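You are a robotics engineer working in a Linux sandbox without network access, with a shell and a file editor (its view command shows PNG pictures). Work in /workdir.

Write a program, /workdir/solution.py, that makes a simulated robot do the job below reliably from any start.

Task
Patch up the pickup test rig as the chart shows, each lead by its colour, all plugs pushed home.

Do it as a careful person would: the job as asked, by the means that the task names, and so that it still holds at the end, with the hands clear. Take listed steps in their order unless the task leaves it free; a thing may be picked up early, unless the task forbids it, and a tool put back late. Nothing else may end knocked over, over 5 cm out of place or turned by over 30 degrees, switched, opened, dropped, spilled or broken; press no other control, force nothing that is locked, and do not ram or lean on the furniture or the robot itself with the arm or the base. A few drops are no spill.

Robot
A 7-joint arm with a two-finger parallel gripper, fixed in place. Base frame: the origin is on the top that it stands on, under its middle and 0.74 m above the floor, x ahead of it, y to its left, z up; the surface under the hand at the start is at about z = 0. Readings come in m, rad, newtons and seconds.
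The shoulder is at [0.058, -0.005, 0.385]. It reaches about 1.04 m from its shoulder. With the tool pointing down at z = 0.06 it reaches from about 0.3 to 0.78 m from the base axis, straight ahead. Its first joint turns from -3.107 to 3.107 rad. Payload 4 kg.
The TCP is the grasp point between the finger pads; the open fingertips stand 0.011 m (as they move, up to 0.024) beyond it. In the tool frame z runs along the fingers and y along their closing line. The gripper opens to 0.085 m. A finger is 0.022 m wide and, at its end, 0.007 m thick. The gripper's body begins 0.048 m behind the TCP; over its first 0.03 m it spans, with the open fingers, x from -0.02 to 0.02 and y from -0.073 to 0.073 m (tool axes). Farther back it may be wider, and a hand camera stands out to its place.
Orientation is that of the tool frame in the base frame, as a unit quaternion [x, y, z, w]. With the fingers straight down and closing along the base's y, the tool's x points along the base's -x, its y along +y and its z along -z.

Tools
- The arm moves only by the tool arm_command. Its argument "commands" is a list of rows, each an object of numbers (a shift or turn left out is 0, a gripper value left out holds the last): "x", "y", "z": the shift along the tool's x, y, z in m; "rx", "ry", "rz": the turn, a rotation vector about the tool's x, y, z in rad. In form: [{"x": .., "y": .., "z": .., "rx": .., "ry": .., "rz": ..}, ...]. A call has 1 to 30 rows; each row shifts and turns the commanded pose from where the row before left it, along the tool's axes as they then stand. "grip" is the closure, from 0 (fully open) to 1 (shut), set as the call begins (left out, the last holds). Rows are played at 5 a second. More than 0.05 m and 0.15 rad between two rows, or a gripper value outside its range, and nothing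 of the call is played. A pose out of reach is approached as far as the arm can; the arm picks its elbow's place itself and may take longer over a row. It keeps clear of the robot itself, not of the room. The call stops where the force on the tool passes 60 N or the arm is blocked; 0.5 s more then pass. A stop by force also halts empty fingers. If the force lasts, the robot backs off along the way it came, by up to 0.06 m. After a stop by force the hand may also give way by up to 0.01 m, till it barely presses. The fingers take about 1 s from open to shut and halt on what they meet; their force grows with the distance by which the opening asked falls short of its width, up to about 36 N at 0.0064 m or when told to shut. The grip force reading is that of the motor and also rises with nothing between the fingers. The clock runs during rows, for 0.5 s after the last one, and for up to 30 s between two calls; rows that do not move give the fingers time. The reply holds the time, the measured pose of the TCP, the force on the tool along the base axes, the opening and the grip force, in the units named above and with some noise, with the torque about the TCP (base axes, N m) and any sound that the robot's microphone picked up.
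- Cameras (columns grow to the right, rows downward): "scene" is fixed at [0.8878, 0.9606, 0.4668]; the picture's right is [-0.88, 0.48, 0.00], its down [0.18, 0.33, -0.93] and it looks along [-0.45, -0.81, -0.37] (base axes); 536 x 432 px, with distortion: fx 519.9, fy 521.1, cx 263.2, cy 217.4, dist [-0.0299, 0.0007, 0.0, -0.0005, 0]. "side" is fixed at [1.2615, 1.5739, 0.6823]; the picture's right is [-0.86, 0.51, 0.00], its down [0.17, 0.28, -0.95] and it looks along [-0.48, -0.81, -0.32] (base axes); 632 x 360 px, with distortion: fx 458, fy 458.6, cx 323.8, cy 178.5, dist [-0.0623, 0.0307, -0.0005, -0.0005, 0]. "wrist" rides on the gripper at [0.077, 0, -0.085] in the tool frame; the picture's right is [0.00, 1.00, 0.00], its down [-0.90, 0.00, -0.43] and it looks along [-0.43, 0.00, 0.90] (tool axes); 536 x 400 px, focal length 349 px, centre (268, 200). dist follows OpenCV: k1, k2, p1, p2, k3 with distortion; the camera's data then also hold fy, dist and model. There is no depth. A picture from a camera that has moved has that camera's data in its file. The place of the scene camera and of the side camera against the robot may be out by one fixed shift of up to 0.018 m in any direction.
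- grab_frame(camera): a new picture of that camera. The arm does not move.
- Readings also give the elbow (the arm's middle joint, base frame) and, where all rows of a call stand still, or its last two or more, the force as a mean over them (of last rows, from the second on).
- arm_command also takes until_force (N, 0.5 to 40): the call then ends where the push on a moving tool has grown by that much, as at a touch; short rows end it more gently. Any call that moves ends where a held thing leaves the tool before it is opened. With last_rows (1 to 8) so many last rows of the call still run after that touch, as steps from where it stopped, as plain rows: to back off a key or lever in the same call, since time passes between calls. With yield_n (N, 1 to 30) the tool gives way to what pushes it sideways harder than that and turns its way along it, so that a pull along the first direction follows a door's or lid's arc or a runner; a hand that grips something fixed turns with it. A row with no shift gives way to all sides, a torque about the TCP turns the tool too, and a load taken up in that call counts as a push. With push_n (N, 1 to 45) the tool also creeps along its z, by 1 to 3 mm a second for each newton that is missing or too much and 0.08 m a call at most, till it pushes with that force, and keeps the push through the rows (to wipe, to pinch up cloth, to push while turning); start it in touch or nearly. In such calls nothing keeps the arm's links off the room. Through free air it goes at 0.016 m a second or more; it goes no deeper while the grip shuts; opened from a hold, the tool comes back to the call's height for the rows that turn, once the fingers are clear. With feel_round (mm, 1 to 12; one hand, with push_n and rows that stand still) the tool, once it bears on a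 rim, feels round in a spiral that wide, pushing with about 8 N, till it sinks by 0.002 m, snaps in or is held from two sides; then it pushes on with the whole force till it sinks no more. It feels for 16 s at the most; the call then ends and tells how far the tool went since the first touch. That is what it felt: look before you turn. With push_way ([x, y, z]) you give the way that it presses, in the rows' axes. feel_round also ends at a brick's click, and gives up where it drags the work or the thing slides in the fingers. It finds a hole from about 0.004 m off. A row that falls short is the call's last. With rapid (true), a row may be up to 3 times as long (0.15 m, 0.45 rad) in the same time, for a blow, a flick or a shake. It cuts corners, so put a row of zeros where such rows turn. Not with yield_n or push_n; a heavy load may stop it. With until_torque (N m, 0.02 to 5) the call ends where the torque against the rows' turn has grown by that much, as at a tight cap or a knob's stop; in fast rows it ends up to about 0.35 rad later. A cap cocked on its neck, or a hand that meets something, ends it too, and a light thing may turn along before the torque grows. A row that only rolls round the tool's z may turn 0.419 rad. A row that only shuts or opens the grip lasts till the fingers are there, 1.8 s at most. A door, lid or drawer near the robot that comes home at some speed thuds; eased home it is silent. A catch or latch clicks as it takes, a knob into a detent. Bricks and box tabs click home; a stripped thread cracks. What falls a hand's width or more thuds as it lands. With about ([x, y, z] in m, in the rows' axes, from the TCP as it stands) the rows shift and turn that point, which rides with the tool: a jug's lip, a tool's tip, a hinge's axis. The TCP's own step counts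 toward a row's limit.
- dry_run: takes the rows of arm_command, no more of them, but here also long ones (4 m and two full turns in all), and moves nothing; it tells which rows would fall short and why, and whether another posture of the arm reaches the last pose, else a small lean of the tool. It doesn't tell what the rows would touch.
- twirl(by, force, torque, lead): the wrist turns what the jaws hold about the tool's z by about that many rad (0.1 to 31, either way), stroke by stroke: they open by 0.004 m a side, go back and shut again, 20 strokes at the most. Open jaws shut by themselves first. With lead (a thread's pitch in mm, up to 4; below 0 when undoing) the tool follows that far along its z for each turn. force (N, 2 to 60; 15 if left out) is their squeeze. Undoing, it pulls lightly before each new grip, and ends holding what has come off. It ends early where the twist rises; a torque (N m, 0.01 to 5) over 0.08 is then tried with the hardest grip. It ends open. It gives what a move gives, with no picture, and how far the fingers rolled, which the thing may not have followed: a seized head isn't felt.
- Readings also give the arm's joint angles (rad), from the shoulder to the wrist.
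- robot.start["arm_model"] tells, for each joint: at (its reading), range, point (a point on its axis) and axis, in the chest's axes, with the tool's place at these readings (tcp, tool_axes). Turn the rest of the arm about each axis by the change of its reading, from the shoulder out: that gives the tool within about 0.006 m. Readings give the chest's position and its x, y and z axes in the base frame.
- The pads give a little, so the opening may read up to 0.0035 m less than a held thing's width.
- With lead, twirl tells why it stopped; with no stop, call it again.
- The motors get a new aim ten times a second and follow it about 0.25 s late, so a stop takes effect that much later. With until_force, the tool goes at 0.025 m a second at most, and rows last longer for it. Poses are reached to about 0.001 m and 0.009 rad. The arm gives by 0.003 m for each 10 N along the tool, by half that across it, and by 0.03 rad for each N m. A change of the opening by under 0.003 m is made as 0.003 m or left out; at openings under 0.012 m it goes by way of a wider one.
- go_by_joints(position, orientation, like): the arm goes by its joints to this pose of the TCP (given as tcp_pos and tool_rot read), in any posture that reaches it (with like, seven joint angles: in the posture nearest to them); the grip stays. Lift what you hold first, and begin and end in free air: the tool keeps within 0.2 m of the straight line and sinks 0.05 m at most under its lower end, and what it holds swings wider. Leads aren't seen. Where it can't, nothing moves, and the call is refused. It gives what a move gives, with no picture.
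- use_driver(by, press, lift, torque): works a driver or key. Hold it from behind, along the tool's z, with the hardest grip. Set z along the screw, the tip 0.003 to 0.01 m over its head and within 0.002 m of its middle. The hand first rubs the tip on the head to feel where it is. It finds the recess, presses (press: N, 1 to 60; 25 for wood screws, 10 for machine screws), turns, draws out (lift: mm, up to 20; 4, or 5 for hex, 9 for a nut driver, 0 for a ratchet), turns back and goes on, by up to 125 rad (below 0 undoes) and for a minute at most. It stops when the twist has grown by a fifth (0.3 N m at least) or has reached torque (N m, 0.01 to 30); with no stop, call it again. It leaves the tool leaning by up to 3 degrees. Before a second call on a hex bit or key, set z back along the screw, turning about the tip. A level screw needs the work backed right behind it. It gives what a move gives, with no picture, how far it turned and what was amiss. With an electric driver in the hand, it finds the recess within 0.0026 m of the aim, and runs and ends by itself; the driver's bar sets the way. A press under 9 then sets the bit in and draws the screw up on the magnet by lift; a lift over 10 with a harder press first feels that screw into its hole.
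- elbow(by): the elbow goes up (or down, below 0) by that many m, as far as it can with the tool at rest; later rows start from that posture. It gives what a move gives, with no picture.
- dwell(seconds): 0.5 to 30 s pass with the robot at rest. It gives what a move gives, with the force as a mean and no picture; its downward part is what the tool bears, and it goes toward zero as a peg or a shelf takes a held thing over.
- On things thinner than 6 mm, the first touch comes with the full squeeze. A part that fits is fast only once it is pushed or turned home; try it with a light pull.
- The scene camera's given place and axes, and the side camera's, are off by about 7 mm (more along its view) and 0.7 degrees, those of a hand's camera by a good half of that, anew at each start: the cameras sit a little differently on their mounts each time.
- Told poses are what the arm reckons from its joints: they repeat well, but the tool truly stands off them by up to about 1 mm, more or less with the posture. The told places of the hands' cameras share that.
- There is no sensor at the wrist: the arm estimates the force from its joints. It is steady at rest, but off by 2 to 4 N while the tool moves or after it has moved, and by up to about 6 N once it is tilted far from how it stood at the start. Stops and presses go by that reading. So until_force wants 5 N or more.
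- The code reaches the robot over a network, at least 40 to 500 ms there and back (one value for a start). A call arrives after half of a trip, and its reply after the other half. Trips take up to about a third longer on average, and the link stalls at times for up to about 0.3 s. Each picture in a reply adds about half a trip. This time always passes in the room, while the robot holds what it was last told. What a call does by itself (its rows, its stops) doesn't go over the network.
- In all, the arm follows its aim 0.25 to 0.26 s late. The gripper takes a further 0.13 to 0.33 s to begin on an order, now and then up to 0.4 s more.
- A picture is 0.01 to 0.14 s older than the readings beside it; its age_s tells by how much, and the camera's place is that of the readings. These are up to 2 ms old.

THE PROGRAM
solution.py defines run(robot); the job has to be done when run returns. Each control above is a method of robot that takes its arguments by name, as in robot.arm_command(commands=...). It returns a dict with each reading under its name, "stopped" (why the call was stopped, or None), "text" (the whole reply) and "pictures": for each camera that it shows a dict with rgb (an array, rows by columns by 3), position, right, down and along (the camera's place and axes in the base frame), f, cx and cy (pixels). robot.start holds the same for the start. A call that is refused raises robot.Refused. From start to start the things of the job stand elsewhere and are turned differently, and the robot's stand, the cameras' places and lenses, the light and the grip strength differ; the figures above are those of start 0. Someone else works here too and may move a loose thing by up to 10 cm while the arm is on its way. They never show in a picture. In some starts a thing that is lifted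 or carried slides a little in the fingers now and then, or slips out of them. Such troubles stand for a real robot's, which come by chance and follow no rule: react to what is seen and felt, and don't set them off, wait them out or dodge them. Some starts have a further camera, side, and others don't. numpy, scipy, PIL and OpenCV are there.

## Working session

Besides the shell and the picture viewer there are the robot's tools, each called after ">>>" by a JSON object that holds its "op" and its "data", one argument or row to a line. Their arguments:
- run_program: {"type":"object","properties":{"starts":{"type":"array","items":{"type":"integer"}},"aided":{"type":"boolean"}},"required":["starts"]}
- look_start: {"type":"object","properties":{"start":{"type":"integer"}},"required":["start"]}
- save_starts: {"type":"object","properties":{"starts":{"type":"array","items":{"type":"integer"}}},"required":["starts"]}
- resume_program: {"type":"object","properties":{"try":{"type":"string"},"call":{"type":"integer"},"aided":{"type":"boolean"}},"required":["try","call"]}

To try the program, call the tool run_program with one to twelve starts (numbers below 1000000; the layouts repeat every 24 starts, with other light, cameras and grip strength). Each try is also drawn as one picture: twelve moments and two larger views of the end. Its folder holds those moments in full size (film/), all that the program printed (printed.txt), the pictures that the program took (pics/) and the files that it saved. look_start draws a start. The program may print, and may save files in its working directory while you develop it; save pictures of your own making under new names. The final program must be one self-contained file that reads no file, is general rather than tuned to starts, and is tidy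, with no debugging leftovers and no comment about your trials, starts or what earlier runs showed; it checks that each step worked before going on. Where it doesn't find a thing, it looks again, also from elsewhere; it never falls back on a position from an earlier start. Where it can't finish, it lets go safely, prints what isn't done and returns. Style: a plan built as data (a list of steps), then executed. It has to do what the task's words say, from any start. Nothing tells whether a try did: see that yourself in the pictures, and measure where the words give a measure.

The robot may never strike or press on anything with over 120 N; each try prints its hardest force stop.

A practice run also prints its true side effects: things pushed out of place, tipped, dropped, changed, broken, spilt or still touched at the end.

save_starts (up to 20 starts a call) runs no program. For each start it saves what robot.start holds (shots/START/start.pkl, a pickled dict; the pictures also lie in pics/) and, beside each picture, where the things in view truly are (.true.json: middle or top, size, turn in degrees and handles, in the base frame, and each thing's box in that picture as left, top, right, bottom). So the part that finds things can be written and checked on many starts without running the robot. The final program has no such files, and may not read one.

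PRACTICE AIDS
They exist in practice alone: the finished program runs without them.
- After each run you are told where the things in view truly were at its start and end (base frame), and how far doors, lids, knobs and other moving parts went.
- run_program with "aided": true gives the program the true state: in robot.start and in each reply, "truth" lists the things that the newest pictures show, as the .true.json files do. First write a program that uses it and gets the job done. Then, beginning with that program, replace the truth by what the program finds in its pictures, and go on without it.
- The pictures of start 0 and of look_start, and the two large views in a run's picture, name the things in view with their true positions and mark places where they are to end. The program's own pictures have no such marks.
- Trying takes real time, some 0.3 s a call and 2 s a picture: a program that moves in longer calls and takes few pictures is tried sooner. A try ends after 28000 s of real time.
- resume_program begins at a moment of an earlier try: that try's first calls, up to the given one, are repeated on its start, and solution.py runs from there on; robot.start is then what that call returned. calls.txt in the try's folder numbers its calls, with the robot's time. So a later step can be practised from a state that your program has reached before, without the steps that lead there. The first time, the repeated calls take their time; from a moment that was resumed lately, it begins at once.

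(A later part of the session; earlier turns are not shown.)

```bash
cd /workdir && cat src/p4.py
```

```text
# ---------------------------------------------------------------- the job

class Job:
    def __init__(self, robot):
        self.robot, self.arm = robot, Arm(robot)
        self.mount, self.wood = np.zeros(6), None
        self.rig = self.table = self.held = None
        self.wiring, self.spots, self.attempts = {}, {}, dict.fromkeys(HUES, 0)
        self.failures, self.layings, self.proud = [], [], set()

    # Looking and getting about.

    def frame(self, camera):
        return self.robot.grab_frame(camera=camera)["pictures"][camera]

    def picture(self):
        picture = Picture(self.frame("wrist"), self.mount, self.wood)
        self.wood = picture.wood
        return picture

    def view(self):
        picture = self.picture()
        picture.hide_fingers(self.arm.width())
        return picture

    def path(self, stops, start=None, allowed=None):
        """A clear path of joint angles through the stops, or None."""
        arm = self.arm
        path = arm.joints.path(arm.angles() if start is None else start, stops)
        if path is None:
            return None
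        angles, poses, room = arm.joints.sweep(path)
        clear = self.rig.clearance(poses, max(arm.opening, arm.width()))
        if (clear.min() < min(0.015, *(clear[[0, -1]] - 0.002))
                or room[:, 0].min() < min(0, *(room[[0, -1], 0] - 0.002))
                or room[:, 1].min() < min(0, room[0, 1] - 0.002)
                or poses[:, 2].min() < min(TRAVEL, *poses[[0, -1], 2]) - 0.015):
            return None
        for snag in arm.snags:
            gaps = np.linalg.norm((angles - snag)[:, :4], axis=1)
            if gaps.min() < min(0.12, gaps[0] - 0.002):
                return None
        return path if allowed is None or allowed(poses) else None

    def reach(self, goals, levels=None, allowed=None):
        """Go through free air to the first of the goals that can be reached.
        Returns its index, or None."""
        arm = self.arm
        for index, goal in enumerate(goals):
            near = np.linalg.norm((goal - arm.aim)[:2]) < 0.08
            if arm.joints.solve(goal) is not None:
                for stops in routes(arm.aim, goal, levels or (NEARBY if near else OVER_CORDS)):
                    if arm.go(self.path(stops, allowed=allowed)):
                        return index
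        return None

    def travel(self, goals, levels=None, allowed=None):
        index = self.reach(goals, levels, allowed)
        if index is None:
            raise Trouble("no clear way leads there")
        return index

    def nearest(self, pose):
        """The pose in each of its windings, the one with the least turning first."""
        return sorted(windings(pose), key=lambda other: abs(other[3] - self.arm.aim[3]))

    def stand_at(self, a, d, z, swing=0.0):
        """Face the rig from this place, turned by the swing; or as nearly so as the arm can."""
        poses = [within_reach(pose_of(self.rig.world([a, d * share, z]), hand_axes(self.rig.yaw)))
                 for share in (1.0, 0.7, 0.4)]
        self.travel([within_twist(goal + [0, 0, 0, swing + more, 0, 0])
                     for pose in poses for more in (0.0, -0.4, 0.4) for goal in self.nearest(pose)])

    def scan(self, points, height, enough, views):
        """Look at these points of the table, view by view, until enough() or all are seen."""
        for _ in range(views):
            goals = table_views(self.rig, points, height, self.arm.aim)[:12] if len(points) else []
            if self.reach(goals) is None:
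                break
            self.table.update(self.view())
            if enough():
                return True
            points = points[~self.table.at(points, self.table.fresh)]
        return False

    # The rig and the chart.

    def look_round(self):
        """The rig's rough place; the hand turns about for as long as the pictures leave doubt."""
        arm = self.arm
        fixed = [camera for camera in self.robot.start["pictures"] if camera != "wrist"]
        pictures = [self.view()] + [Picture(self.frame(camera)) for camera in fixed]
        place, match = find_rig(pictures)
        arm.follow([shifted(arm.aim, UP * (OVERHEAD - arm.aim[2]))], step=0.03)
        for _ in range(5):
            if match > 0.7:
                break
            arm.go(arm.joints.path(arm.angles(), self.nearest(arm.aim - [0, 0, 0, 1.2, 0, 0])[:1]))
            pictures.append(self.view())
            place, match = find_rig(pictures)
        if match < 0.45:
            raise Trouble("the rig was not found")
        return place

    def locate_rig(self):
        """Find the rig roughly, and go above it until a picture from there agrees."""
        self.mount = np.zeros(6)
        place = self.look_round()
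        for _ in range(3):
            self.rig, expected = Rig(*place), place
            self.arm.joints.wall_distance = self.rig.wall_distance
            self.stand_at(0, -0.02, OVERHEAD)
            place, match = find_rig([self.view()])
            off = place - expected
            if match < 0.55:
                break
            if np.hypot(*off[:2]) < 0.05 and abs(wrap(off[2])) < 0.3:
                self.rig.place(*place)
                return self.measure_rig()
        raise Trouble("the rig is not where it seemed to be")

    def measure_rig(self):
        """Find the rig's exact place, and the camera's on the hand, from the sockets."""
        rig, sightings = self.rig, []
        for *place, swing in ((0.0, 0.06, 0.2, 0.0), (-0.12, 0.06, 0.11, -0.6),
                              (0.12, 0.06, 0.11, 0.6), (0.0, 0.13, OVERHEAD, 0.0)):
            self.stand_at(*place, swing)
            picture = self.view()
            if not sightings:
                fit_socket_row(picture, rig)
            holes = sight_holes(picture, rig, 0.005)
            if len(holes) > 2:
                sightings.append((picture, holes))
                self.mount, misfit = calibrate(sightings, rig)
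        sighted = {index for _, holes in sightings for index in holes}
        if len(sightings) < 3 or misfit > 2 or not sighted >= {0, len(SOCKET_A) - 1}:
            raise Trouble("the sockets could not be measured")
        self.table = Table(rig)
        for picture, _ in sightings[::-1]:
            picture.set_mount(self.mount)
            self.table.update(picture)

    def read_chart(self):
        """Read the chart from a view of all that it may be, or from closer ones aimed at it."""
        middle = 0.0
        for half in (0.33, 0.22, 0.26):
            self.travel(chart_views(self.rig, middle, half, self.arm.aim))
            picture = self.view()
            self.wiring = read_chart(picture, self.rig) or {}
            if self.wiring:
                return
            middle = chart_middle(picture, self.rig)
        raise Trouble("the chart could not be read")

    def survey(self):
        def unseen():
            return spots[self.table.at(spots) == Table.UNSEEN]

        spots = self.table.spots()
        self.scan(unseen(), 0.47, lambda: len(unseen()) < 0.06 * len(spots), views=5)

    def open_sockets(self, colour):
        return [socket for socket in self.wiring[colour] if socket not in self.rig.filled]

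    def filled_socket(self, colour):
        """The socket that has one of the lead's plugs in it, or None."""
        return next((socket for socket in self.wiring[colour] if socket in self.rig.filled), None)

    # Taking a plug.

    def search(self, colour):
        """Look for the lead's loose plugs, first where they were left and then everywhere."""
        def found():
            return len(self.table.of_colour(colour)) > 0

        table, socket = self.table, self.filled_socket(colour)
        left = self.spots.get(colour)
        if left is not None and self.scan(table.spots(left, 0.13), 0.36, found, views=2):
            return True
        spots = table.spots(None if socket is None else self.rig.socket(socket), CORD + 0.12)
        return self.scan(spots, 0.47, found, views=5) or self.scan(spots, 0.3, found, views=9)

    def choose_grasp(self, colour, bonus):
        """The best grasp of what is known of the lead, or None; what lies below the hand gets
        the bonus. A loose lead whose plugs lie badly is taken by its cord, near one end."""
        def best_of(plugs):
            grasps = list(filter(None, (best_grasp(table, plug, sockets) for plug in plugs)))
            for grasp in grasps:
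                gaps = np.array([np.linalg.norm(grasp.plug.middle - spot)
                                 for spot in self.failures])
                grasp.cost += 2 * np.sum(gaps < 0.025) - bonus * self.is_below(grasp.plug)
            return sorted(grasps, key=lambda grasp: grasp.cost)[:1]

        def drawbacks(piece):
            from_end = np.linalg.norm(table.to_plug(colour, piece.middle))
            return (awkwardness(self.rig, piece.middle[None])[0] + 8 * abs(from_end - 0.065)
                    + np.linalg.norm((piece.middle - self.arm.aim[:3])[:2])
                    - 0.3 * self.is_below(piece))

        table, sockets = self.table, self.open_sockets(colour)
        grasps = best_of(table.of_colour(colour))
        if len(sockets) == 2 and not (grasps and grasps[0].cost < 1.9):
            grasps += best_of(sorted(table.cord_pieces(colour), key=drawbacks)[:15:3])
        grasp = min(grasps, key=lambda grasp: grasp.cost, default=None)
        return grasp if grasp and grasp.cost < HOPELESS else None

    def is_below(self, plug):
        """Did the last picture show it, from close by?"""
        fresh = plug in self.table.latest or self.table.at(plug.middle, self.table.fresh)
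        return bool(fresh and np.linalg.norm(plug.middle - self.arm.aim[:3]) < 0.12)

    def close_in(self, colour):
        """Hover over a plug of the lead until a fresh picture confirms a grasp of it.
        Returns the grasp, or None if nothing of the lead lies so that it can be taken."""
        arm, lost = self.arm, False
        self.table.outdate()
        for looks in range(9):
            if not (lost or self.table.of_colour(colour)):
                lost = not self.search(colour)
            grasp = self.choose_grasp(colour, 0.4 * max(looks - 1, 1))
            if grasp is None:
                break
            self.spots[colour], hovers = grasp.plug.middle, self.hovers(grasp)
            off = min((hover - arm.aim for hover in hovers), key=lambda off: abs(off[3]))
            if (self.is_below(grasp.plug) and np.linalg.norm(off[:3]) < 0.025
                    and np.linalg.norm(off[3:]) < 0.35):
                grasp.pose[3] = arm.aim[3] + wrap(grasp.pose[3] - arm.aim[3])
                return grasp
            arm.grip(OPENINGS[0])
            if self.reach(hovers) is None:
                self.failures.append(grasp.plug.middle)
            else:
                self.table.update(self.view())
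        return None

    def hovers(self, grasp):
        """The windings of the pose above a grasp; for a second plug, those that leave no loop."""
        hovers, sockets = self.nearest(hover_of(grasp.pose)), self.open_sockets(grasp.plug.colour)
        if len(sockets) == 1 and grasp.direct:
            pair = self.filled_socket(grasp.plug.colour), sockets[0]
            ends = windings(insertions(self.rig, grasp, sockets[0])[0][1])
            hovers.sort(key=lambda hover: round(min(
                swing_cost(self.rig, pair, hover, end) for end in ends)))
        return hovers

    def touch_down(self, pose):
        """Come down along the fingers until they touch; returns how far short of the pose."""
        arm, down = self.arm, axes_of(pose)[:, 2]
        arm.follow([drawn_back(pose, 0.03), drawn_back(pose, 0.014)])
        for _ in range(2):
            arm.press((drawn_back(pose, -0.004) - arm.aim)[:3], force=7)
            gap = (pose - arm.pose())[:3] @ down
            if gap < 0.0025:
                break
        return gap

    def take(self, grasp):
        """Set the fingertips down on the table on both sides of the plug, and grip it."""
        arm = self.arm
        self.failures.append(grasp.plug.middle)
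        arm.grip(grasp.opening)
        if self.touch_down(grasp.pose) > 0.007:
            raise Trouble("something lies in the fingers' way")
        grasp.note_hold(arm.pose())
        self.close_on(grasp)
        arm.follow([hover_of(grasp.pose)])
        self.check_hold()
        if grasp.direct:
            grasp.correct(self.picture())
        self.failures.clear()

    def close_on(self, grasp):
        self.arm.grip(0.0)
        self.check_hold(grasp)
        self.held = grasp
        self.table.forget(grasp.plug.colour)

    def check_hold(self, grasp=None):
        """The opening must suit what is held; the pads give, so it may read a little less."""
        if not -0.003 < self.arm.width() - 2 * (grasp or self.held).plug.radius < 0.0018:
            raise Trouble("the plug is not in the fingers as it should be")

    def drag_out(self, colour):
        """Drag a lead that cannot be taken where it lies into the open."""
        arm, options = self.arm, drags(self.table, colour)
        if not options:
            raise Trouble("the lead is not seen anywhere within reach")
        arm.grip(0.0)
        pose, step = options[self.travel([hover_of(pose) for pose, _ in options])]
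        self.table.forget(colour)
        self.touch_down(pose)
        arm.press(step, force=15, step=0.004)
        self.spots[colour] = arm.aim[:3]
        arm.follow([hover_of(arm.aim)])

    def take_at_socket(self, socket, out=0.0):
        """Grip a plug that stands in its socket. The fingertips come down close to the face and
        go well past the plug, which clears a cord that may be caught in front of it."""
        arm, rig, way = self.arm, self.rig, heading(self.rig.yaw)
        options = []
        for tilt, past in itertools.product((0.0, 0.09, 0.17, 0.35, -0.17), (0.011, 0.003)):
            plug = Plug(rig.filled[socket], UP * (BODY_RADIUS + past), way)
            grasp = Grasp(plug, tilt, 0.0, 0.034, RELEASE)
            options += [(cost + abs(tilt - 0.12) - 60 * past, grasp,
                         shifted(pose, (PIN - out) * way))
                        for cost, pose in insertions(rig, grasp, socket)]
        if not options:
            raise Trouble("the plug cannot be reached in its socket")
        _, grasp, pose = min(options, key=lambda option: option[0])
        arm.grip(RELEASE + 0.002)
        self.travel(self.nearest(hover_of(pose)))
        pose[3] = arm.aim[3] + wrap(pose[3] - arm.aim[3])
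        hand = hand_points(arm.opening) @ axes_of(pose).T + pose[:3]
        gap = rig.solid_distance(hand).min() - 0.0015
        arm.follow([shifted(pose, gap * way + 0.035 * UP)])
        arm.press(-0.035 * UP, force=10, step=0.003)
        arm.follow([shifted(arm.aim, -gap * way)])
        arm.grip(0.0)
        self.check_hold(grasp)
        grasp.plug.tip = rig.socket(socket, out - PIN)
        grasp.note_hold(arm.pose())
< truncated lines 324-337 >
... note_empty(self, socket):
        self.table.forget(self.rig.filled.pop(socket))
        self.proud.discard(socket)

    # Carrying.

    def hang(self):
        """Lift the held plug until the lead hangs free, far enough out for an upright arm."""
        arm, rig = self.arm, self.rig
        spots = rig.world(grid(np.arange(-0.56, 0.47, 0.02), np.arange(-0.12, 0.41, 0.02), [0]))
        solid = rig.distance(spots + 0.08 * UP)
        tops = shifted(np.r_[0, 0, 0, arm.aim[3], 0, 0], spots)
        tops[:, 2] = np.where(solid > 0.02, HANG, HIGH)
        costs = (np.linalg.norm((spots - arm.aim[:3])[:, :2], axis=1)
                 + 0.2 * ramp(-solid, -0.09, 0) + 0.2 * ramp(-reach_margin(tops), 0, 0.15)
                 + 0.6 * ramp(-radius_of(spots), -0.3, -0.2))
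        self.travel(within_twist(within_reach(tops[np.argsort(costs)[:40:4]])), DIRECT)

    def lay(self, layings):
        """Let the hanging plug land at a spot, on the held one's way down to a pose.
        Takes the first of the pairs (spot, pose) that works; returns its index, or None."""
        def hangs_clear(poses):
            below = poses[:, None, :3] - (STRETCHED + 0.01) * UP + ring
            return self.rig.solid_distance(below).min() > 0 and stand_distance(below).min() > -0.03

        arm, barred = self.arm, []
        ring = 0.08 * np.array([heading(yaw) for yaw in np.arange(8) * np.pi / 4])
        for index, (spot, end) in enumerate(layings):
            if any(np.linalg.norm(spot - other) < 0.06 for other in barred):
                continue
            above, *arc = laying_legs(self.held, spot, end)
            start = arm.joints.solve(above)
            if start is not None and self.path(arc, start) is not None:
                arrived = (arm.go(self.path([above], allowed=hangs_clear))
                           or self.reach([above], OVER_ALL) is not None)
                if arrived and arm.go(self.path(arc)):
                    return index
                barred.append(spot)
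        return None

    def lay_towards_socket(self):
        """Lay the hanging plug down in the open on the held one's way to a socket.
        Returns the socket and the pose at its mouth."""
        def tried_before(socket, way):
            return sum(other == socket and way @ used > 0.9 for other, used in self.layings)

        rig, colour = self.rig, self.held.plug.colour
        ways_in = {socket: insertions(rig, self.held, socket)[:2] for socket in self.wiring[colour]}
        options = [(cost + extra + tried_before(socket, way) + 0.03 * abs(end[3] - self.arm.aim[3]),
                    socket, way, end)
                   for cost, socket, way in landings(self.table, self.wiring[colour])
                   for extra, insertion in ways_in[socket] for end in windings(insertion)]
        options = sorted(options, key=lambda option: option[0])[:60]
        index = self.lay((rig.socket(socket, PLUG_END) * [1, 1, 0] + TOUCH_DOWN * way,
                          approach_of(rig, end)) for _, socket, way, end in options)
        if index is None:
            raise Trouble("there is no place to lay the lead")
        _, socket, way, end = options[index]
        self.layings.append((socket, way))
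        self.spots[colour] = rig.socket(socket, PLUG_END) + LAID * way
        return socket, end

    def slack(self):
        """A test of poses: whether the held plug leaves the cord slack to the plugged one."""
        def span(poses):
            boots = poses[..., :3] + axes_of(poses) @ (grasp.tip - PLUG_END * grasp.way)
            return np.linalg.norm(boots - anchor, axis=-1)

        grasp, anchor = self.held, self.anchor()
        if anchor is None:
            return None
        limit = max(CORD - 0.04, span(self.arm.aim) + 0.008)
        return lambda poses: span(poses).max() < limit

    def anchor(self):
        """Where the held lead's cord leaves its other plug, if that sits in its socket."""
        socket = self.filled_socket(self.held.plug.colour)
        return None if socket is None else self.rig.socket(socket, PLUG_END - PIN)

    def swing_to_socket(self, socket):
        """Bring the second plug near its socket; returns the socket and the pose at its mouth."""
        rig, pair = self.rig, (self.filled_socket(self.held.plug.colour), socket)
        options = [(cost + 2 * swing_cost(rig, pair, self.arm.aim, end), end)
                   for cost, insertion in insertions(rig, self.held, socket)[:3]
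                   for end in windings(insertion)]
        ends = [end for _, end in sorted(options, key=lambda option: option[0])]
        index = self.travel([approach_of(rig, end) for end in ends], LEASHED, self.slack())
        return socket, ends[index]

    def put_down(self):
        """Lay the held plug on an open part of the table; a loose lead is stretched out."""
        grasp, anchor = self.held, self.anchor()
        if anchor is None:
            self.hang()
        poses = [pose for pose in resting_poses(self.table, grasp, self.arm.aim, anchor)
                 if self.rig.clearance([pose, hover_of(pose)], RELEASE).min() > 0.01]
        hovers = [hover_of(pose) for pose in poses]
        if anchor is None:
            ways = [heading(bearing(axes_of(pose) @ grasp.way)) for pose in poses]
            index = self.lay((pose[:3] * [1, 1, 0] - TOUCH_DOWN * way, hover)
                             for pose, way, hover in zip(poses, ways, hovers))
            index = self.travel(hovers) if index is None else index
        else:
            index = self.travel(hovers, ((0.09, 0.09), (0.14, 0.09)), self.slack())
        self.touch_down(poses[index])
        self.let_go()
        self.table.update(self.view())

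    def lower(self):
        """Bring the held plug down to the table nearby, however the lead comes to lie."""
        arm, spots = self.arm, self.table.spots()
        costs = (np.linalg.norm((spots - arm.aim[:3])[:, :2], axis=1)
                 + 0.2 * awkwardness(self.rig, spots))
        lows = shifted(np.r_[0.04 * UP, arm.aim[3], 0, 0], spots[np.argsort(costs)[:80:4]])
        self.travel(within_twist(within_reach(lows)), DIRECT, self.slack())
        self.let_go()

    def let_go(self):
        arm = self.arm
        if self.held is not None:
            self.spots[self.held.plug.colour], self.held = arm.aim[:3], None
        arm.relax()
        arm.grip(max(RELEASE, arm.opening))
        if arm.aim[2] < TRAVEL:
            arm.follow([drawn_back(arm.aim, HOVER)], step=0.015)

    # Plugging in.

    def pin_at(self, socket):
        """The held pin's tip in the rig's axes, counted from the socket's mouth."""
        pose = self.arm.pose()
        return self.rig.axes @ (pose[:3] + axes_of(pose) @ self.held.tip - self.rig.socket(socket))

    def insert(self, socket, pose):
        """Feel for the socket with the pin, at the likeliest places first, and go into it."""
        arm, rig, way = self.arm, self.rig, heading(self.rig.yaw)
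        offsets = grid(np.arange(-10, 11), [0], np.arange(-14, 15)) * 0.0005
        chance = np.exp(-0.5 * ((offsets / [0.0012, 1, 0.002]) ** 2).sum(1))
        catch = np.exp(-(np.linalg.norm(offsets[:, None] - offsets, axis=-1) / 0.0018) ** 4)
        self.check_hold()
        arm.follow([shifted(pose, rise * UP - STAND_OFF * way) for rise in (0.025, 0.0)])
        for _ in range(7):
            self.check_hold()
            self.held.correct(self.picture())
            options = [(cost + 2 * np.linalg.norm((other - pose)[4:]), other)
                       for cost, other in insertions(rig, self.held, socket)]
            if not options:
                raise Trouble("the plug has turned too far in the fingers")
            pose = min(options, key=lambda option: option[0])[1]
            pose[3] = arm.aim[3] + wrap(pose[3] - arm.aim[3])
            offset = offsets[(catch @ chance).argmax()] @ rig.axes
            arm.settle(shifted(pose, offset - STAND_OFF * way))
            arm.heard = ""
            arm.press((STAND_OFF + 0.022) * way, force=13)
            pin = self.pin_at(socket)
            if "snap" in arm.heard or pin[1] < -0.0045:
                rig.filled[socket], self.held = self.held.plug.colour, None
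                return
            chance *= 1 - 0.9 * catch[np.linalg.norm(offsets - pin * [1, 0, 1], axis=1).argmin()]
            arm.follow([shifted(arm.pose(), -(STAND_OFF + 0.003) * way)])
        raise Trouble("the pin does not find its socket")

    def push_home(self, socket, grasp=None):
        """Push the gripped plug in as far as it goes, let go, and look how it sits. If its grasp
        is given and the fingers slide before it snaps, they go on to push it by its shoulder."""
        arm, way = self.arm, heading(self.rig.yaw)
        self.proud.add(socket)
        arm.press(0.028 * way, force=24)
        if "snap" not in arm.heard and grasp is not None:
            arm.relax()
            self.check_hold(grasp)
            grasp.correct(self.picture())
            behind = (grasp.tip - BODY_END * grasp.way - [-0.012, 0, 0.015]) * [1, 0, 1]
            arm.grip(0.0155)
            arm.follow([shifted(arm.aim, axes_of(arm.aim) @ behind)])
            arm.grip(0.0)
            arm.press(0.032 * way, force=35)
        self.let_go()
        if "snap" in arm.heard:
            self.proud.discard(socket)
        out = self.seat_in(self.picture(), socket)
        if out is not None and (socket in self.proud or out < np.inf):
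            self.note_seat(socket, out)

    def seat_in(self, picture, socket):
        """By how much a plug stands out of its socket: infinitely if the socket is seen to be
        empty, None if the picture doesn't tell."""
        out = seat_of(picture, self.rig, socket, self.rig.filled[socket])
        if out is None and find_hole(picture, self.rig, socket, 0.002) is not None:
            return np.inf
        return out

    def note_seat(self, socket, out):
        if out == np.inf:
            self.note_empty(socket)
        elif out < HOME:
            self.proud.discard(socket)
        else:
            self.proud.add(socket)

    def check_seats(self, sockets):
        """Look at the plugs in these neighbouring sockets, twice if need be, and push home
        those that stand out."""
        seats = {}
        for d, z in ((0.02, 0.16), (0.01, 0.13)):
            self.stand_at(SOCKET_A[sockets].mean(), d, z)
            picture = self.view()
            for socket in sockets:
                out = self.seat_in(picture, socket)
                if out is not None:
                    seats[socket] = min(out, seats.get(socket, np.inf))
            if all(seats.get(socket, np.inf) < HOME for socket in sockets):
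                break
        for socket, out in seats.items():
            self.note_seat(socket, out)
        for socket in self.proud.intersection(sockets):
            grasp = self.take_at_socket(socket, seats.get(socket, 0.003))
            self.arm.heard = ""
            self.push_home(socket, grasp)

    def is_stuck(self, socket):
        """Push a plug home if it stands out; tells whether it still does."""
        if socket in self.proud:
            self.check_seats([socket])
        return socket in self.proud

    # The steps of the plan.

    def plug_in(self, colour, count):
        """Go on until this many of the lead's plugs are home."""
        while True:
            stuck = next(filter(self.is_stuck, self.wiring[colour]), None)
            if stuck is None and len(self.open_sockets(colour)) <= 2 - count:
                return
            self.attempts[colour] += 1
            if self.attempts[colour] > ATTEMPTS:
                raise Trouble("the lead has been tried too often")
            if stuck is not None:
                self.unplug(stuck)
            elif grasp := self.close_in(colour):
                self.take(grasp)
            elif self.filled_socket(colour) is not None:
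                self.unplug(self.filled_socket(colour))
            else:
                self.drag_out(colour)
                continue
            sockets = self.open_sockets(colour)
            if not self.held.direct:
                self.put_down()
                continue
            if len(sockets) == 2:
                self.hang()
                self.check_hold()
                socket, pose = self.lay_towards_socket()
            else:
                socket, pose = self.swing_to_socket(*sockets)
            self.insert(socket, pose)
            self.push_home(socket)

    def inspect(self):
        for group in np.arange(len(SOCKET_A)).reshape(3, -1).tolist():
            sockets = [socket for socket in group if socket in self.rig.filled]
            if sockets:
                self.check_seats(sockets)

    def retire(self):
        self.stand_at(0, 0.05, 0.3)

    def recover(self):
        """Get the hand empty and clear after a step has gone wrong."""
        for release in (self.put_down, self.lower):
            if self.held is not None and self.arm.width() > CORD_RADIUS / 2:
                with contextlib.suppress(*SETBACKS):
                    return release()
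        with contextlib.suppress(*SETBACKS):
            self.let_go()

    def unfinished(self):
        """The leads that have a plug out, or not quite home."""
        return [colour for colour, sockets in self.wiring.items()
                if self.open_sockets(colour) or self.proud.intersection(sockets)]


# ---------------------------------------------------------------- the plan

# A plan is a list of steps, and a step is the name of one of Job's methods with its arguments.
OPENING_PLAN = [("locate_rig",), ("read_chart",), ("survey",)]
CLOSING_PLAN = [("retire",)]
ESSENTIAL = ("locate_rig", "read_chart")


def patching_plan(job):
    """Each lead's first and second plug, and then a look at them all."""
    order = order_of_leads(job.table, job.wiring)
    return [("plug_in", colour, count) for colour in order for count in (1, 2)] + [("inspect",)]


def attempt(job, name, *arguments):
    """Do one step, in up to TRIES goes; tells whether it worked."""
    for _ in range(TRIES):
        try:
            getattr(job, name)(*arguments)
            return True
        except SETBACKS as setback:
            print(name, *arguments, "-", setback)
            job.recover()
    return False


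def execute(job, plan):
    """Do the steps in turn. Gives up, and returns False, where an essential one fails."""
    for step in plan:
        if not attempt(job, *step) and step[0] in ESSENTIAL:
            return False
    return True


def run(robot):
    job = Job(robot)
    if not execute(job, OPENING_PLAN):
        print("Not done: no lead is plugged in.")
        return
    plan = patching_plan(job)
    for _ in range(ROUNDS):
        execute(job, plan)
        left = job.unfinished()
        if not left:
            break
    execute(job, CLOSING_PLAN)
    print(f"Not done: {', '.join(left)}." if left else "All leads are plugged in.")
```

View /workdir/tmp/m.png

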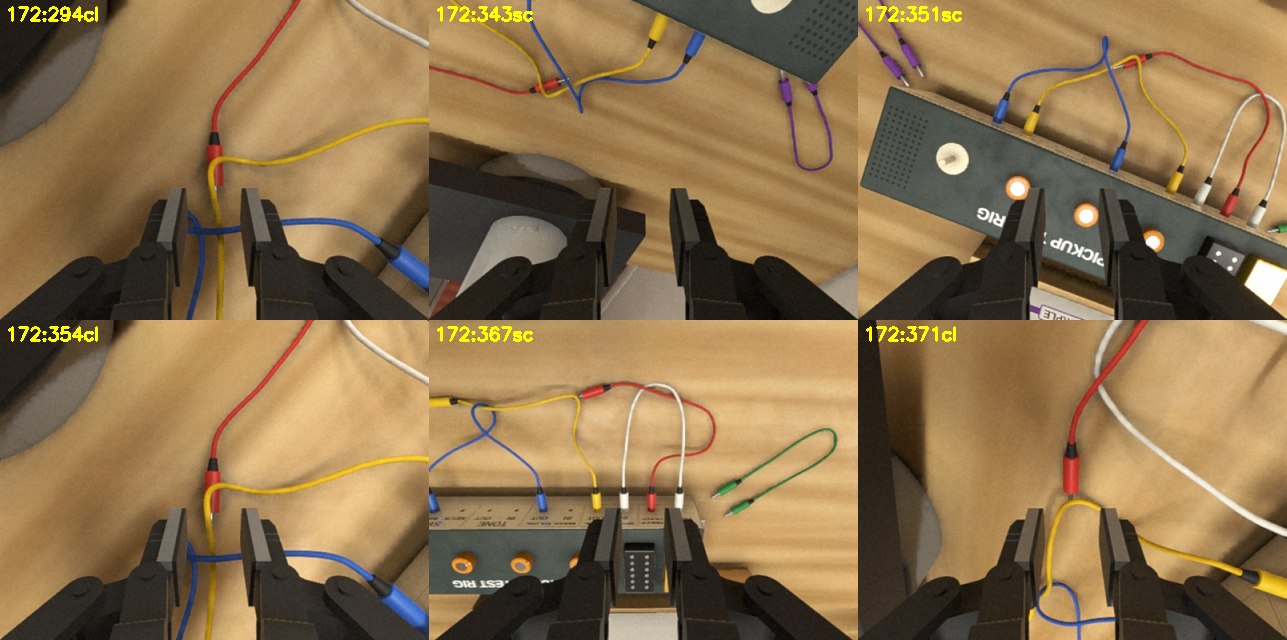

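```bash
cd /workdir && cat src/p3.py
```

```text
# ---------------------------------------------------------------- motion

def course(poses, step, blend):
    """Poses a step apart along straight legs; so many rows blend at the ends and corners."""
    poses = np.asarray(poses, float)
    legs = np.diff(poses, axis=0)
    angles = np.hypot(legs[:, 3], np.linalg.norm(legs[:, 4:], axis=1))
    rows = np.maximum(np.linalg.norm(legs[:, :3], axis=1) / step, angles / 0.135)
    times = np.r_[0, np.cumsum(rows + 1e-6)]
    ticks = np.linspace(0, times[-1], int(np.ceil(times[-1])) + 1)[1:]
    dense = np.stack([np.interp(ticks, times, column) for column in poses.T], 1)
    padded = np.vstack([[poses[0]] * (blend - 1) + list(dense) + [poses[-1]] * (blend - 1)])
    return np.lib.stride_tricks.sliding_window_view(padded, blend, axis=0).mean(-1)


def rows_along(start, poses, most=(0.049, 0.148)):
    """Command rows from the start through the poses, none longer than most (m, rad)."""
    rows, here = [], start
    for pose in poses:
        angle = Rotation.from_matrix(axes_of(here).T @ axes_of(pose)).magnitude()
        parts = 1 + int(max(np.linalg.norm(pose[:3] - here[:3]) / most[0], angle / most[1]))
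        for there in np.linspace(here, pose, parts + 1)[1:]:
            axes = axes_of(here)
            twist = Rotation.from_matrix(axes.T @ axes_of(there)).as_rotvec()
            values = map(float, [*axes.T @ (there[:3] - here[:3]), *twist])
            rows.append(dict(zip(("x", "y", "z", "rx", "ry", "rz"), values)))
            here = there
    return rows


def wound_pose(position, axes, angles):
    """The pose with as many full turns in its yaw as the wrist's joints have made."""
    twist = angles[6] + angles[4] * np.cos(angles[5]) - np.pi
    return pose_of(position, axes, bearing(wrist_of(pose_of(position, axes))) + twist)


class Joints:
    """The arm's joints, from the model that the robot gives of itself."""

    def __init__(self, start):
        model, chest = start["arm_model"], np.array(start["chest axes"], float)
        self.at, self.range = np.array(model["at"]), np.array(model["range"]).T
        self.points = model["point"] @ chest + start["chest position"]
        self.axes = unit(model["axis"] @ chest)
        self.tcp = model["tcp"] @ chest + start["chest position"]
        self.tool = (model["tool_axes"] @ chest).T
        self.solved, self.wall_distance = {}, lambda points: np.ones(len(points))

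    def forward(self, angles):
        """For rows of joint angles: the TCP's positions, the tool's axes, and the room to spare
        between forearm and pole and between elbow and walls."""
        turns = Rotation.from_rotvec(((angles - self.at)[..., None] * self.axes).reshape(-1, 3))
        turns = turns.as_matrix().reshape(-1, 7, 3, 3)
        links = np.diff(np.vstack([self.points, self.tcp]), axis=0)
        points, turned = [np.tile(self.points[0], (len(angles), 1))], np.eye(3)
        for k in range(7):
            turned = turned @ turns[:, k]
            points.append(points[-1] + turned @ links[k])
        forearm = np.linspace(points[3], points[5], 9)[..., :2]
        room = np.c_[np.linalg.norm(forearm - POLE, axis=-1).min(0) - POLE_ROOM,
                     self.wall_distance(points[3]) - ELBOW_ROOM]
        return points[7], turned @ self.tool, room

    def solve(self, pose):
        """Angles for the pose with the elbow up and the wrist clear of its stops, or None."""
        def misfit(angles):
            positions, axes, room = self.forward(angles)
            twist = Rotation.from_matrix(axes @ axes_of(pose).T).as_rotvec()
            return np.c_[300 * (positions - pose[:3]), 100 * twist, 0.5 * angles[:, [2, 4]],
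                         2 * np.maximum(np.abs(angles[:, 6]) - 2.5, 0),
                         40 * np.maximum([0.045, 0.015] - room, 0)]

        def slopes(angles):
            errors = misfit(angles + np.vstack([np.zeros(7), 1e-6 * np.eye(7)]))
            return (errors[1:] - errors[0]).T / 1e-6

        if tuple(pose) not in self.solved:
            low, high = self.range + [[0.01], [-0.01]]
            first = [bearing(wrist_of(pose)), 0.6, 0, 1.7, 0, 0.8, twist_of(pose) + np.pi]
            fit = least_squares(lambda angles: misfit(angles[None])[0],
                                np.clip(first, low + 0.2, high - 0.2), slopes, (low, high),
                                max_nfev=60)
            self.solved[tuple(pose)] = fit.x if np.abs(fit.fun[:6]).max() < 0.5 else None
        return self.solved[tuple(pose)]

    def path(self, angles, stops):
        """Rows of joint angles that lead from these through the stops, or None."""
        path = [angles]
        for stop in stops:
            goal = self.solve(stop)
            if goal is None:
                return None
            if np.abs(goal - path[-1]).max() > 0.01:
                parts = 1 + int(abs(goal[0] - path[-1][0]) / 1.1)
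                path += list(np.linspace(path[-1], goal, parts + 1)[1:])

    def sweep(self, path):
        """The joint angles, the hand's poses and the arm's room all along a path."""
        angles = np.vstack([path[0]] + [np.linspace(a, b, 4 + int(np.abs(b - a).max() / 0.12))
                                        for a, b in zip(path, path[1:])])
        positions, axes, room = self.forward(angles)
        poses = np.array([wound_pose(*frame) for frame in zip(positions, axes, angles)])
        return angles, poses, room


class Arm:
    """Moves the hand, and keeps track of the pose that it was last told."""

    def __init__(self, robot):
        self.robot, self.reply, self.heard = robot, robot.start, ""
        self.joints, self.opening, self.snags = Joints(robot.start), FULL_OPENING, []
        self.aim = self.pose()

    def angles(self):
        return np.array(self.reply["joint angles"])

    def pose(self):
        axes = Rotation.from_quat(self.reply["tool_rot"]).as_matrix()
        return wound_pose(self.reply["tcp_pos"], axes, self.angles())

    def width(self):
        return self.reply["gripper_width"]

    def arrive(self, reply, aim):
        """Take in the reply to a move. Returns True if the force asked for ended the move."""
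        self.reply, stopped = reply, reply["stopped"]
        self.heard += str(reply.get("heard") or "")
        self.aim = self.pose() if stopped else aim
        if stopped and "as much as was asked" not in stopped:
            raise Trouble("the arm was stopped: " + stopped)
        return bool(stopped)

    def send(self, rows, aim, **options):
        grip = float(np.clip(1 - self.opening / FULL_OPENING, 0, 1))
        try:
            reply = self.robot.arm_command(commands=rows, grip=grip, **options)
        except self.robot.Refused as refusal:
            raise Trouble(f"the move was refused: {refusal}") from None
        return self.arrive(reply, aim)

    def grip(self, opening):
        if opening != self.opening:
            self.opening = opening
            self.send([{"x": 0.0}], self.aim)

    def go_to(self, angles):
        """Take these joint angles; tells whether the robot was willing to."""
        (position,), (axes,), _ = self.joints.forward(angles[None])
        try:
            reply = self.robot.go_by_joints(
                position=position.tolist(), like=angles.tolist(),
                orientation=Rotation.from_matrix(axes).as_quat().tolist())
        except self.robot.Refused:
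            return False
        self.arrive(reply, wound_pose(position, axes, angles))
        self.check_place()
        return True

    def go(self, path):
        """Follow a path of joint angles through free air, if there is one; tells whether the
        arm did. Where something holds the arm up, it notes that and backs off the way it came."""
        if path is None:
            return False
        for before, angles in zip(path, path[1:]):
            try:
                if not self.go_to(angles):
                    return False
            except Trouble:
                self.snags.append(self.angles())
                self.go_to(before)
                raise
        return True

    def check_place(self):
        if np.linalg.norm((self.pose() - self.aim)[:3]) > 0.012:
            raise Trouble("the hand did not get to where it was sent")

    def follow(self, stops, step=0.012):
        """Go through a few poses nearby, on straight lines."""
        poses = within_reach(course([self.aim, *stops], step, 2))
        for first in range(0, len(poses), 15):
            part = poses[first:first + 15]
            self.send(rows_along(self.aim, part), part[-1])
        self.check_place()

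    def settle(self, pose):
        """Go to the pose, and once more if the joints' friction leaves much over."""
        self.follow([pose])
        error = (pose - self.pose())[:3]
        if np.linalg.norm(error) > 0.0013:
            self.follow([shifted(pose, 0.6 * error)])

    def press(self, by, force, step=0.0015):
        """Creep by this much until the force is met; tells whether it was."""
        end = shifted(self.aim, by)
        rows = rows_along(self.aim, course([self.aim, end], max(step, np.linalg.norm(by) / 29), 1))
        return self.send(rows, end, until_force=force)

    def relax(self):
        """Stop pushing, and stay put."""
        self.send(rows_along(self.aim, [self.pose()]), self.pose())


def routes(start, end, levels):
    """Lists of stops from start to end: up to a level, across to a second one, and down; in
    long legs, in short ones, or on a circle round the shoulder with the upper arm upright.
    levels holds such pairs of heights, the best first."""
    def raised(pose, height):
        lift = max(height, min(start[2], end[2])) - pose[2]
        return shifted(pose, UP * lift * (lift > 0.015))

    def on_circle(pose):
        way = heading(bearing(pose[:3] - SHOULDER))
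        return shifted(pose, (UPRIGHT - radius_of(pose)) * way)

    offered = set()
    for up, down in levels:
        across = [raised(start, up), raised(end, down)]
        around = [raised(start, min(up, 0.26)), *map(on_circle, across),
                  raised(end, min(down, 0.26))]
        for corners, longest in ((across, 9), (across, 0.2), (across, 0.08), (around, 9)):
            stops = []
            for here, there in zip([start, *corners], [*corners, end]):
                if np.any(here != there):
                    parts = 1 + int(np.linalg.norm((there - here)[:3]) / longest)
                    stops += list(np.linspace(here, there, parts + 1)[1:])
            key = np.round(stops, 4).tobytes()
            if key not in offered:
                offered.add(key)
                yield [*within_twist(within_reach([start] + stops))[1:-1], end]


# ---------------------------------------------------------------- planning

def viewing(cameras, axes, points):
    """The hand poses with these tool axes that put the camera at these places, and for each
    which of the points are in its picture, clear of the fingers."""
    poses = shifted(pose_of(np.zeros(3), axes), cameras - axes @ CAMERA_AT)
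    right, down, along = ((points - cameras[:, None]) @ (axes @ CAMERA_AXES)).transpose(2, 0, 1)
    return poses, (np.abs(right) < 0.68 * along) & (down > -0.48 * along) & (down < 0.1 * along)


def table_views(rig, points, height, start):
    """Hand poses with the camera at this height, first those that show most of the points."""
    cameras = rig.world(grid(np.arange(-0.55, 0.56, 0.1), np.arange(-0.04, 0.5, 0.08), [height]))
    points = points[::1 + len(points) // 300]
    cameras = cameras[np.linalg.norm(cameras[:, None] - points, axis=-1).min(1) < 1.1 * height]
    shares = np.array([0.03, 0.06, 0.08, 0.1, 0.16, 0.22])[:, None, None, None] / height
    open_sight = rig.distance(points + shares * (cameras[:, None] - points)).min(0) > 0
    open_sight &= np.linalg.norm(cameras[:, None] - points, axis=-1) < 1.35 * height
    poses, scores = [], []
    for yaw, tilt in grid(np.arange(16) * np.pi / 8 + rig.yaw, [-0.3, 0.0, 0.25]):
        tried, framed = viewing(cameras, hand_axes(yaw, tilt), points)
        poses.append(tried)
        scores.append((open_sight & framed).mean(1))
    return best_views(rig, np.vstack(poses), np.concatenate(scores), start)


def chart_views(rig, middle, half, start):
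    """Hand poses that show this stretch of the chart's row of dots, the closest first."""
    band = chart_points(rig, [middle - half, middle + half], [0.17, 0.25]).reshape(-1, 3)
    cameras = rig.world(grid(middle + np.arange(-0.12, 0.13, 0.04), np.arange(0, 0.33, 0.03),
                             np.arange(0.3, 0.7, 0.03)))
    sights = cameras - band.mean(0)
    sizes = 0.1 * (sights @ ([0, 0.91, 0.42] @ rig.axes)) / np.linalg.norm(sights, axis=1) ** 3
    poses, scores = [], []
    for swing, tilt in grid([-0.2, 0.0, 0.2], np.arange(0.2, 1.1, 0.1)):
        tried, framed = viewing(cameras, hand_axes(rig.yaw + swing, tilt), band)
        poses.append(tried)
        scores.append(framed.all(1) * sizes * (1 - abs(swing) / 2)
                      * (rig.local(tried[:, :3])[:, 1] > -0.1))
    return best_views(rig, np.vstack(poses), np.concatenate(scores), start)


def best_views(rig, poses, scores, start):
    """The best of the scored poses that are in reach and clear, with the way there counted in."""
    options = []
    for k in np.flatnonzero((reach_margin(poses) > 0.005) & (scores > 0)):
        for pose in windings(poses[k]):
            effort = 0.03 * abs(pose[3] - start[3]) + 0.1 * np.linalg.norm((pose - start)[:3])
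            options.append((scores[k] * (1 - effort), pose))
    poses = [pose for _, pose in sorted(options, key=lambda option: -option[0])[:60]]
    return [pose for pose in poses if rig.clearance(pose, FULL_OPENING)[0] > 0.02]


class Grasp:
    """A way to hold a lying plug, with the fingertips down on the table. The pads' middle is
    back from the pin's tip; a flipped hand has its camera on the side of the pin.
    direct tells whether the plug can go into a socket from this hold."""

    def __init__(self, plug, tilt, roll, back, opening, flipped=False):
        self.plug, self.opening = plug, opening
        self.direct = plug.radius == BODY_RADIUS and not flipped
        axes = hand_axes(bearing(plug.way) + np.pi * flipped, tilt, roll)
        held = plug.tip - back * plug.way
        corners = grid([-0.011, 0.011], np.array([-1, 1]) * (opening / 2 + 0.007), [FINGER_TIP])
        depth = (held[2] + (corners @ axes[2]).min()) / axes[2, 2]
        self.pose = pose_of(held - depth * axes[:, 2], axes)
        self.note_hold(self.pose)
        body = self.tip - np.outer(np.arange(PIN, BODY_END, 0.001), self.way)
        self.hold = (np.clip(FINGER_TIP - body[:, 2], 0, 0.005) / 0.11
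                     * ramp(-np.abs(body[:, 0]), -0.0115, -0.0105)).sum()
        self.cost = (1.5 * (1 - self.hold) + 0.5 * abs(roll) + 0.3 * abs(tilt)
                     + 0.3 * (opening < 0.02))

    def note_hold(self, pose):
        """Keep the plug's tip and way in the axes of the tool, whose fingers centre it."""
        axes = axes_of(pose) * [1, 0, 1]
        self.tip, self.way = (self.plug.tip - pose[:3]) @ axes, unit(self.plug.way @ axes)

    def correct(self, picture):
        """Take in how the held plug has slid and pitched, by the least change that explains
        where the ends of its body appear."""
        position, axes = picture.tool()
        tip, way = position + axes @ self.tip, axes @ self.way
        shifts, sharpness = body_ends(picture, self.plug.colour, tip, way)
        if sharpness[1] < 0.1:
            raise Trouble("the plug is not seen between the fingers")
        up, pivot = np.cross(self.way, [0, 1, 0]), self.tip[0] / self.way[0]
        ends = np.array([PIN, BODY_END])
        sight = self.tip - np.outer(ends, self.way) + 0.0045 * up - CAMERA_AT
        slants = -(sight @ self.way) / (sight @ up)
        spread = np.array([0.002, 0.001, 0.06])
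        effects = np.c_[np.ones(2), slants, slants * (pivot - ends)] * spread
        noise = np.where(sharpness < 0.1, 0.02, 0.00025)
        weights = np.linalg.solve(effects @ effects.T + np.diag(noise ** 2), shifts)
        slide, rise, pitch = spread * (weights @ effects)
        self.tip = self.tip + slide * self.way + (rise + pitch * pivot) * up
        self.tip[1] += side_offset(picture, tip, way) @ axes[:, 1]
        self.way = unit(self.way + pitch * up)


def insertions(rig, grasp, socket):
    """(cost, pose) with the held plug level and its tip at the socket's mouth, the best first."""
    way, tilt = heading(rig.yaw), np.arctan2(grasp.way[2], -grasp.way[0])
    rolls = np.array([0, -0.1, 0.1, -0.2, 0.2, -0.3, 0.3, -0.42, 0.42])
    axes = [hand_axes(rig.yaw, tilt, roll) for roll in rolls]
    poses = np.array([pose_of(rig.socket(socket) - a @ grasp.tip, a) for a in axes])
    home = shifted(poses, PIN * way)
    reach = np.minimum(reach_margin(home), reach_margin(shifted(poses, -STAND_OFF * way)))
    clear = rig.clearance(home, RELEASE, but=socket)
    costs = np.abs(rolls) + 0.6 * ramp(-reach, -0.015, 0) + 0.8 * ramp(-clear, -0.007, -0.002)
    return [(costs[k], poses[k]) for k in np.argsort(costs) if reach[k] > 0 and clear[k] > 0.001]


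def clutter(table, grasp):
    """What lies where the fingers come down, as a cost."""
    axes, plug = axes_of(grasp.pose), grasp.plug
    aside = np.linspace(0.0095, grasp.opening / 2 + 0.008, 6)
    prints = grid(np.linspace(-0.012, 0.012, 9), np.r_[aside, -aside], [FINGER_TIP])
    prints = prints @ axes.T + grasp.pose[:3]
    cost = 4 * np.mean(table.at(prints) > table.OTHER)
    for other in table.plugs:
        if other is not plug and np.linalg.norm(other.middle - plug.middle) < 0.07:
            spine = other.tip - np.outer(np.linspace(0.004, PLUG_END, 12), other.way)
            gap = np.linalg.norm((prints[:, None] - spine)[..., :2], axis=-1).min()
            cost += 1.5 * ramp(-gap, -BODY_RADIUS - 0.002, -BODY_RADIUS + 0.002)
    return cost


def best_grasp(table, plug, sockets):
    """The best grasp for bringing the plug into one of the sockets, or None. It may be one
    that only serves to lay the plug somewhere else first."""
    rig, grasps, best = table.rig, [], None
    tilts = (0.0, 0.09, 0.17, 0.26, 0.35, 0.44, 0.52, 0.62,
             -0.09, -0.17, -0.26, -0.35, -0.44, -0.52)
    backs = (0.028, 0.031, 0.034, 0.037, 0.041)
    for tilt, back, flipped in itertools.product(tilts, backs, (0, 1)):
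        tried = [Grasp(plug, tilt, roll, back, opening, flipped)
                 for roll in (0.0, -0.08, 0.08, -0.16, 0.16) for opening in OPENINGS]
        for grasp, margin in zip(tried, reach_margin([grasp.pose for grasp in tried])):
            if margin > 0 and grasp.hold > 0.15:
                grasp.cost += 0.5 * ramp(-margin, -0.015, 0) + REGRASP * (not grasp.direct)
                grasps.append(grasp)
    for grasp in sorted(grasps, key=lambda grasp: grasp.cost):
        if best and grasp.cost >= best.cost:
            break
        clear = rig.clearance([grasp.pose, hover_of(grasp.pose)], grasp.opening).min()
        if clear < 0.004:
            continue
        grasp.cost += clutter(table, grasp) + 0.5 * ramp(-clear, -0.012, -0.004)
        if grasp.direct and not (best and grasp.cost >= best.cost):
            costs = [cost for socket in sockets for cost, _ in insertions(rig, grasp, socket)]
            cost = min(costs, default=np.inf) + 1.5 * ramp(-grasp.hold, -0.6, -0.2)
            grasp.cost += min(cost, REGRASP)
            grasp.direct = cost < REGRASP
        if not best or grasp.cost < best.cost:
            best = grasp
    return best


def awkwardness(rig, spots):
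    """How hard it is for the hand to come down at these spots of the table, from 0 to 3."""
    upright = np.c_[spots * [1, 1, 0] + FINGER_TIP * UP, 0 * spots]
    return (ramp(-rig.distance(spots + 0.06 * UP), -0.11, -0.04)
            + ramp(-reach_margin(upright), -0.06, 0)
            + ramp(ELBOW_ROOM - rig.wall_distance(elbow_of(upright)), -0.12, 0))


def drags(table, colour):
    """(pose, step) with which the shut fingertips drag a lead into the open, the best first."""
    rig, room, options = table.rig, table.room(), []
    parts = table.of_colour(colour) + table.cord_pieces(colour)[::2]
    points = np.array([part.middle for part in parts]).reshape(-1, 3) * [1, 1, 0]
    from_plug = np.array([np.linalg.norm(table.to_plug(colour, point)) for point in points])
    for yaw, lean, spin in grid(np.arange(12) * np.pi / 6, [0, 0.2, 0.4, 0.6],
                                np.arange(4) * np.pi / 2):
        axes, way = hand_axes(yaw, -lean) @ turn(z=spin), heading(yaw)
        edge = 0.007 if abs(np.sin(spin)) > 0.5 else 0.011
        tip = hand_axes(yaw, -lean) @ [-edge, 0, FINGER_TIP]
        poses, step = shifted(pose_of(-tip, axes), points - 0.012 * way), 0.11 * way
        costs = (awkwardness(rig, points + step) + lean + 4 * np.abs(from_plug - 0.03)
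                 + ramp(-table.at(points - 0.018 * way, room), -0.012, -0.004)
                 + ramp(-table.at(points + step, room), -0.05, 0))
        usable = np.minimum(reach_margin(poses), reach_margin(shifted(poses, step))) > 0.005
        options += [(cost, pose, step) for cost, pose in zip(costs[usable], poses[usable])]
    options.sort(key=lambda option: option[0])
    clear = ((wound, step) for _, pose, step in options
             if rig.clearance([hover_of(pose), pose, shifted(pose, step)], 0.0).min() > 0.008
             for wound in windings(pose))
    return list(itertools.islice(clear, 12))


def hover_of(pose):
    return within_reach(drawn_back(pose, HOVER))


def approach_of(rig, insertion):
    return within_reach(shifted(drawn_back(insertion, 0.05), -0.025 * heading(rig.yaw)))


def swing_cost(rig, sockets, grasp_pose, insertion):
    """For the second plug's way from the table to its socket: 0 if the lead ends as a plain
    bow, more if it gets a loop. The poses count their full turns."""
    first, second = sockets
    chord = bearing(grasp_pose[:3] - rig.socket(first, PLUG_END))
    swing = insertion[3] - grasp_pose[3]
    bend = wrap(chord - rig.yaw - np.pi) + wrap(grasp_pose[3] - chord) + swing
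    return abs(bend - np.pi * np.sign(second - first)) / (2 * np.pi) + 0.05 * abs(swing)


def landings(table, sockets):
    """(cost, socket, way): where the free plug can be laid when the held one goes into that
    socket. The way leads from the socket to the free plug."""
    rig, room, found = table.rig, table.room(), []
    waiting = [code for colour, code in table.CODES.items() if colour not in rig.filled.values()]
    for pair, angle in itertools.product((sockets, sockets[::-1]), np.arange(-1.5, 1.51, 0.1)):
        yaw = rig.yaw + np.pi + angle
        track = rig.socket(pair[0], PLUG_END) * [1, 1, 0] + np.outer(
            np.linspace(0, TOUCH_DOWN, 80), heading(yaw))
        spot = track[0] + LAID * heading(yaw)
        poses = [np.r_[spot[:2], 0.025, yaw + off, 0, 0] for off in (-0.7, 0.0, 0.7)]
        ends = windings(np.r_[rig.socket(pair[1], 0.03), rig.yaw, 0, 0])
        swings = [min(swing_cost(rig, pair, start, end) for start in windings(pose) for end in ends)
                  for pose in poses]
        solid = rig.distance(track[-20:] + 0.08 * UP).min()
        cost = (3 * ramp(-reach_margin(poses[1]), -0.04, 0.04) + 3 * ramp(-solid, -0.13, -0.03)
                + 2 * ramp(-table.at(track[-20:], room).min(), -0.07, 0)
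                + 0.4 * np.isin(table.at(track), waiting).any() + 0.2 * angle ** 2
                + np.mean(swings))
        if solid > 0.03:
            found.append((cost, pair[0], heading(yaw)))
    return sorted(found, key=lambda landing: landing[0])


def laying_legs(grasp, landing, end):
    """From above the landing spot down to the end, in an arc that keeps the lead stretched."""
    ahead, span = 0.04 * heading(bearing(axes_of(end) @ grasp.way)), (end[:3] - landing) * [1, 1, 0]
    legs = [np.r_[landing + ahead + HANG * UP, end[3], 0, 0]]
    last = np.arctan2(end[2], np.linalg.norm(span))
    for share in (0.0, 0.25, 0.5, 0.75):
        angle = np.pi / 2 + share * (last - np.pi / 2)
        radius = STRETCHED + share * (np.hypot(end[2], np.linalg.norm(span)) - STRETCHED)
        place = landing + radius * (np.cos(angle) * unit(span) + np.sin(angle) * UP)
        legs.append(np.r_[place + (1 - share) * ahead, end[3], share * end[4:]])
    return list(within_twist(within_reach(legs))) + [end]


def resting_poses(table, grasp, start, anchor):
    """Poses that lay the held plug where it is easy to take again, the best first.
    The anchor is where the cord leaves the lead's other plug, if that sits in its socket;
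    without one, the whole lead is to lie stretched out."""
    def drawbacks(points):
        return ramp(-table.at(points, room), -0.06, -0.015) + awkwardness(table.rig, points)

    room, spots, poses, costs = table.room(), table.spots(), [], []
    base = 3 * drawbacks(spots) + np.linalg.norm((spots - start[:3])[:, :2], axis=1)
    for swing in np.arange(-3, 3.1, 0.5):
        axes = turn(z=start[3] + swing - grasp.pose[3]) @ axes_of(grasp.pose)
        way = heading(bearing(axes @ grasp.way))
        tried = shifted(pose_of(UP * grasp.pose[2], axes, start[3] + swing), spots)
        cost = (base + 0.1 * abs(swing)
                + 3 * drawbacks(spots + 0.06 * way) * (grasp.plug.radius < BODY_RADIUS))
        usable = (reach_margin(tried) > 0.005) & (np.abs(twist_of(tried) + np.pi) < np.pi)
        if anchor is None:
            cost += drawbacks(spots - LAID * way) + drawbacks(spots - TOUCH_DOWN * way)
            usable &= table.rig.distance(spots - TOUCH_DOWN * way + 0.08 * UP) > 0.03
        else:
            cost += 1 - unit(spots - anchor) @ way
            usable &= np.linalg.norm(spots - anchor, axis=1) < CORD - 0.04
        poses += list(tried[usable])
        costs += list(cost[usable])
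    return [poses[k] for k in np.argsort(costs)[:120:6]]


def order_of_leads(table, wiring):
    """The colours in the order in which the leads are least in one another's way."""
    def hindrance(first, later):
        a, d, _ = table.rig.local(table.points[table.cells == table.CODES[later]]).T
        aside = a - SOCKET_A[wiring[first]].mean()
        near = np.exp(-(aside / 0.18) ** 2 - (d / 0.3) ** 2) * (d > 0)
        return near.sum() / (1 + len(near)) + 0.6 * table.lies_over(later, first)

    costs = {pair: hindrance(*pair) for pair in itertools.permutations(wiring, 2)}
    return min(itertools.permutations(wiring),
               key=lambda order: sum(costs[pair] for pair in itertools.combinations(order, 2)))
```

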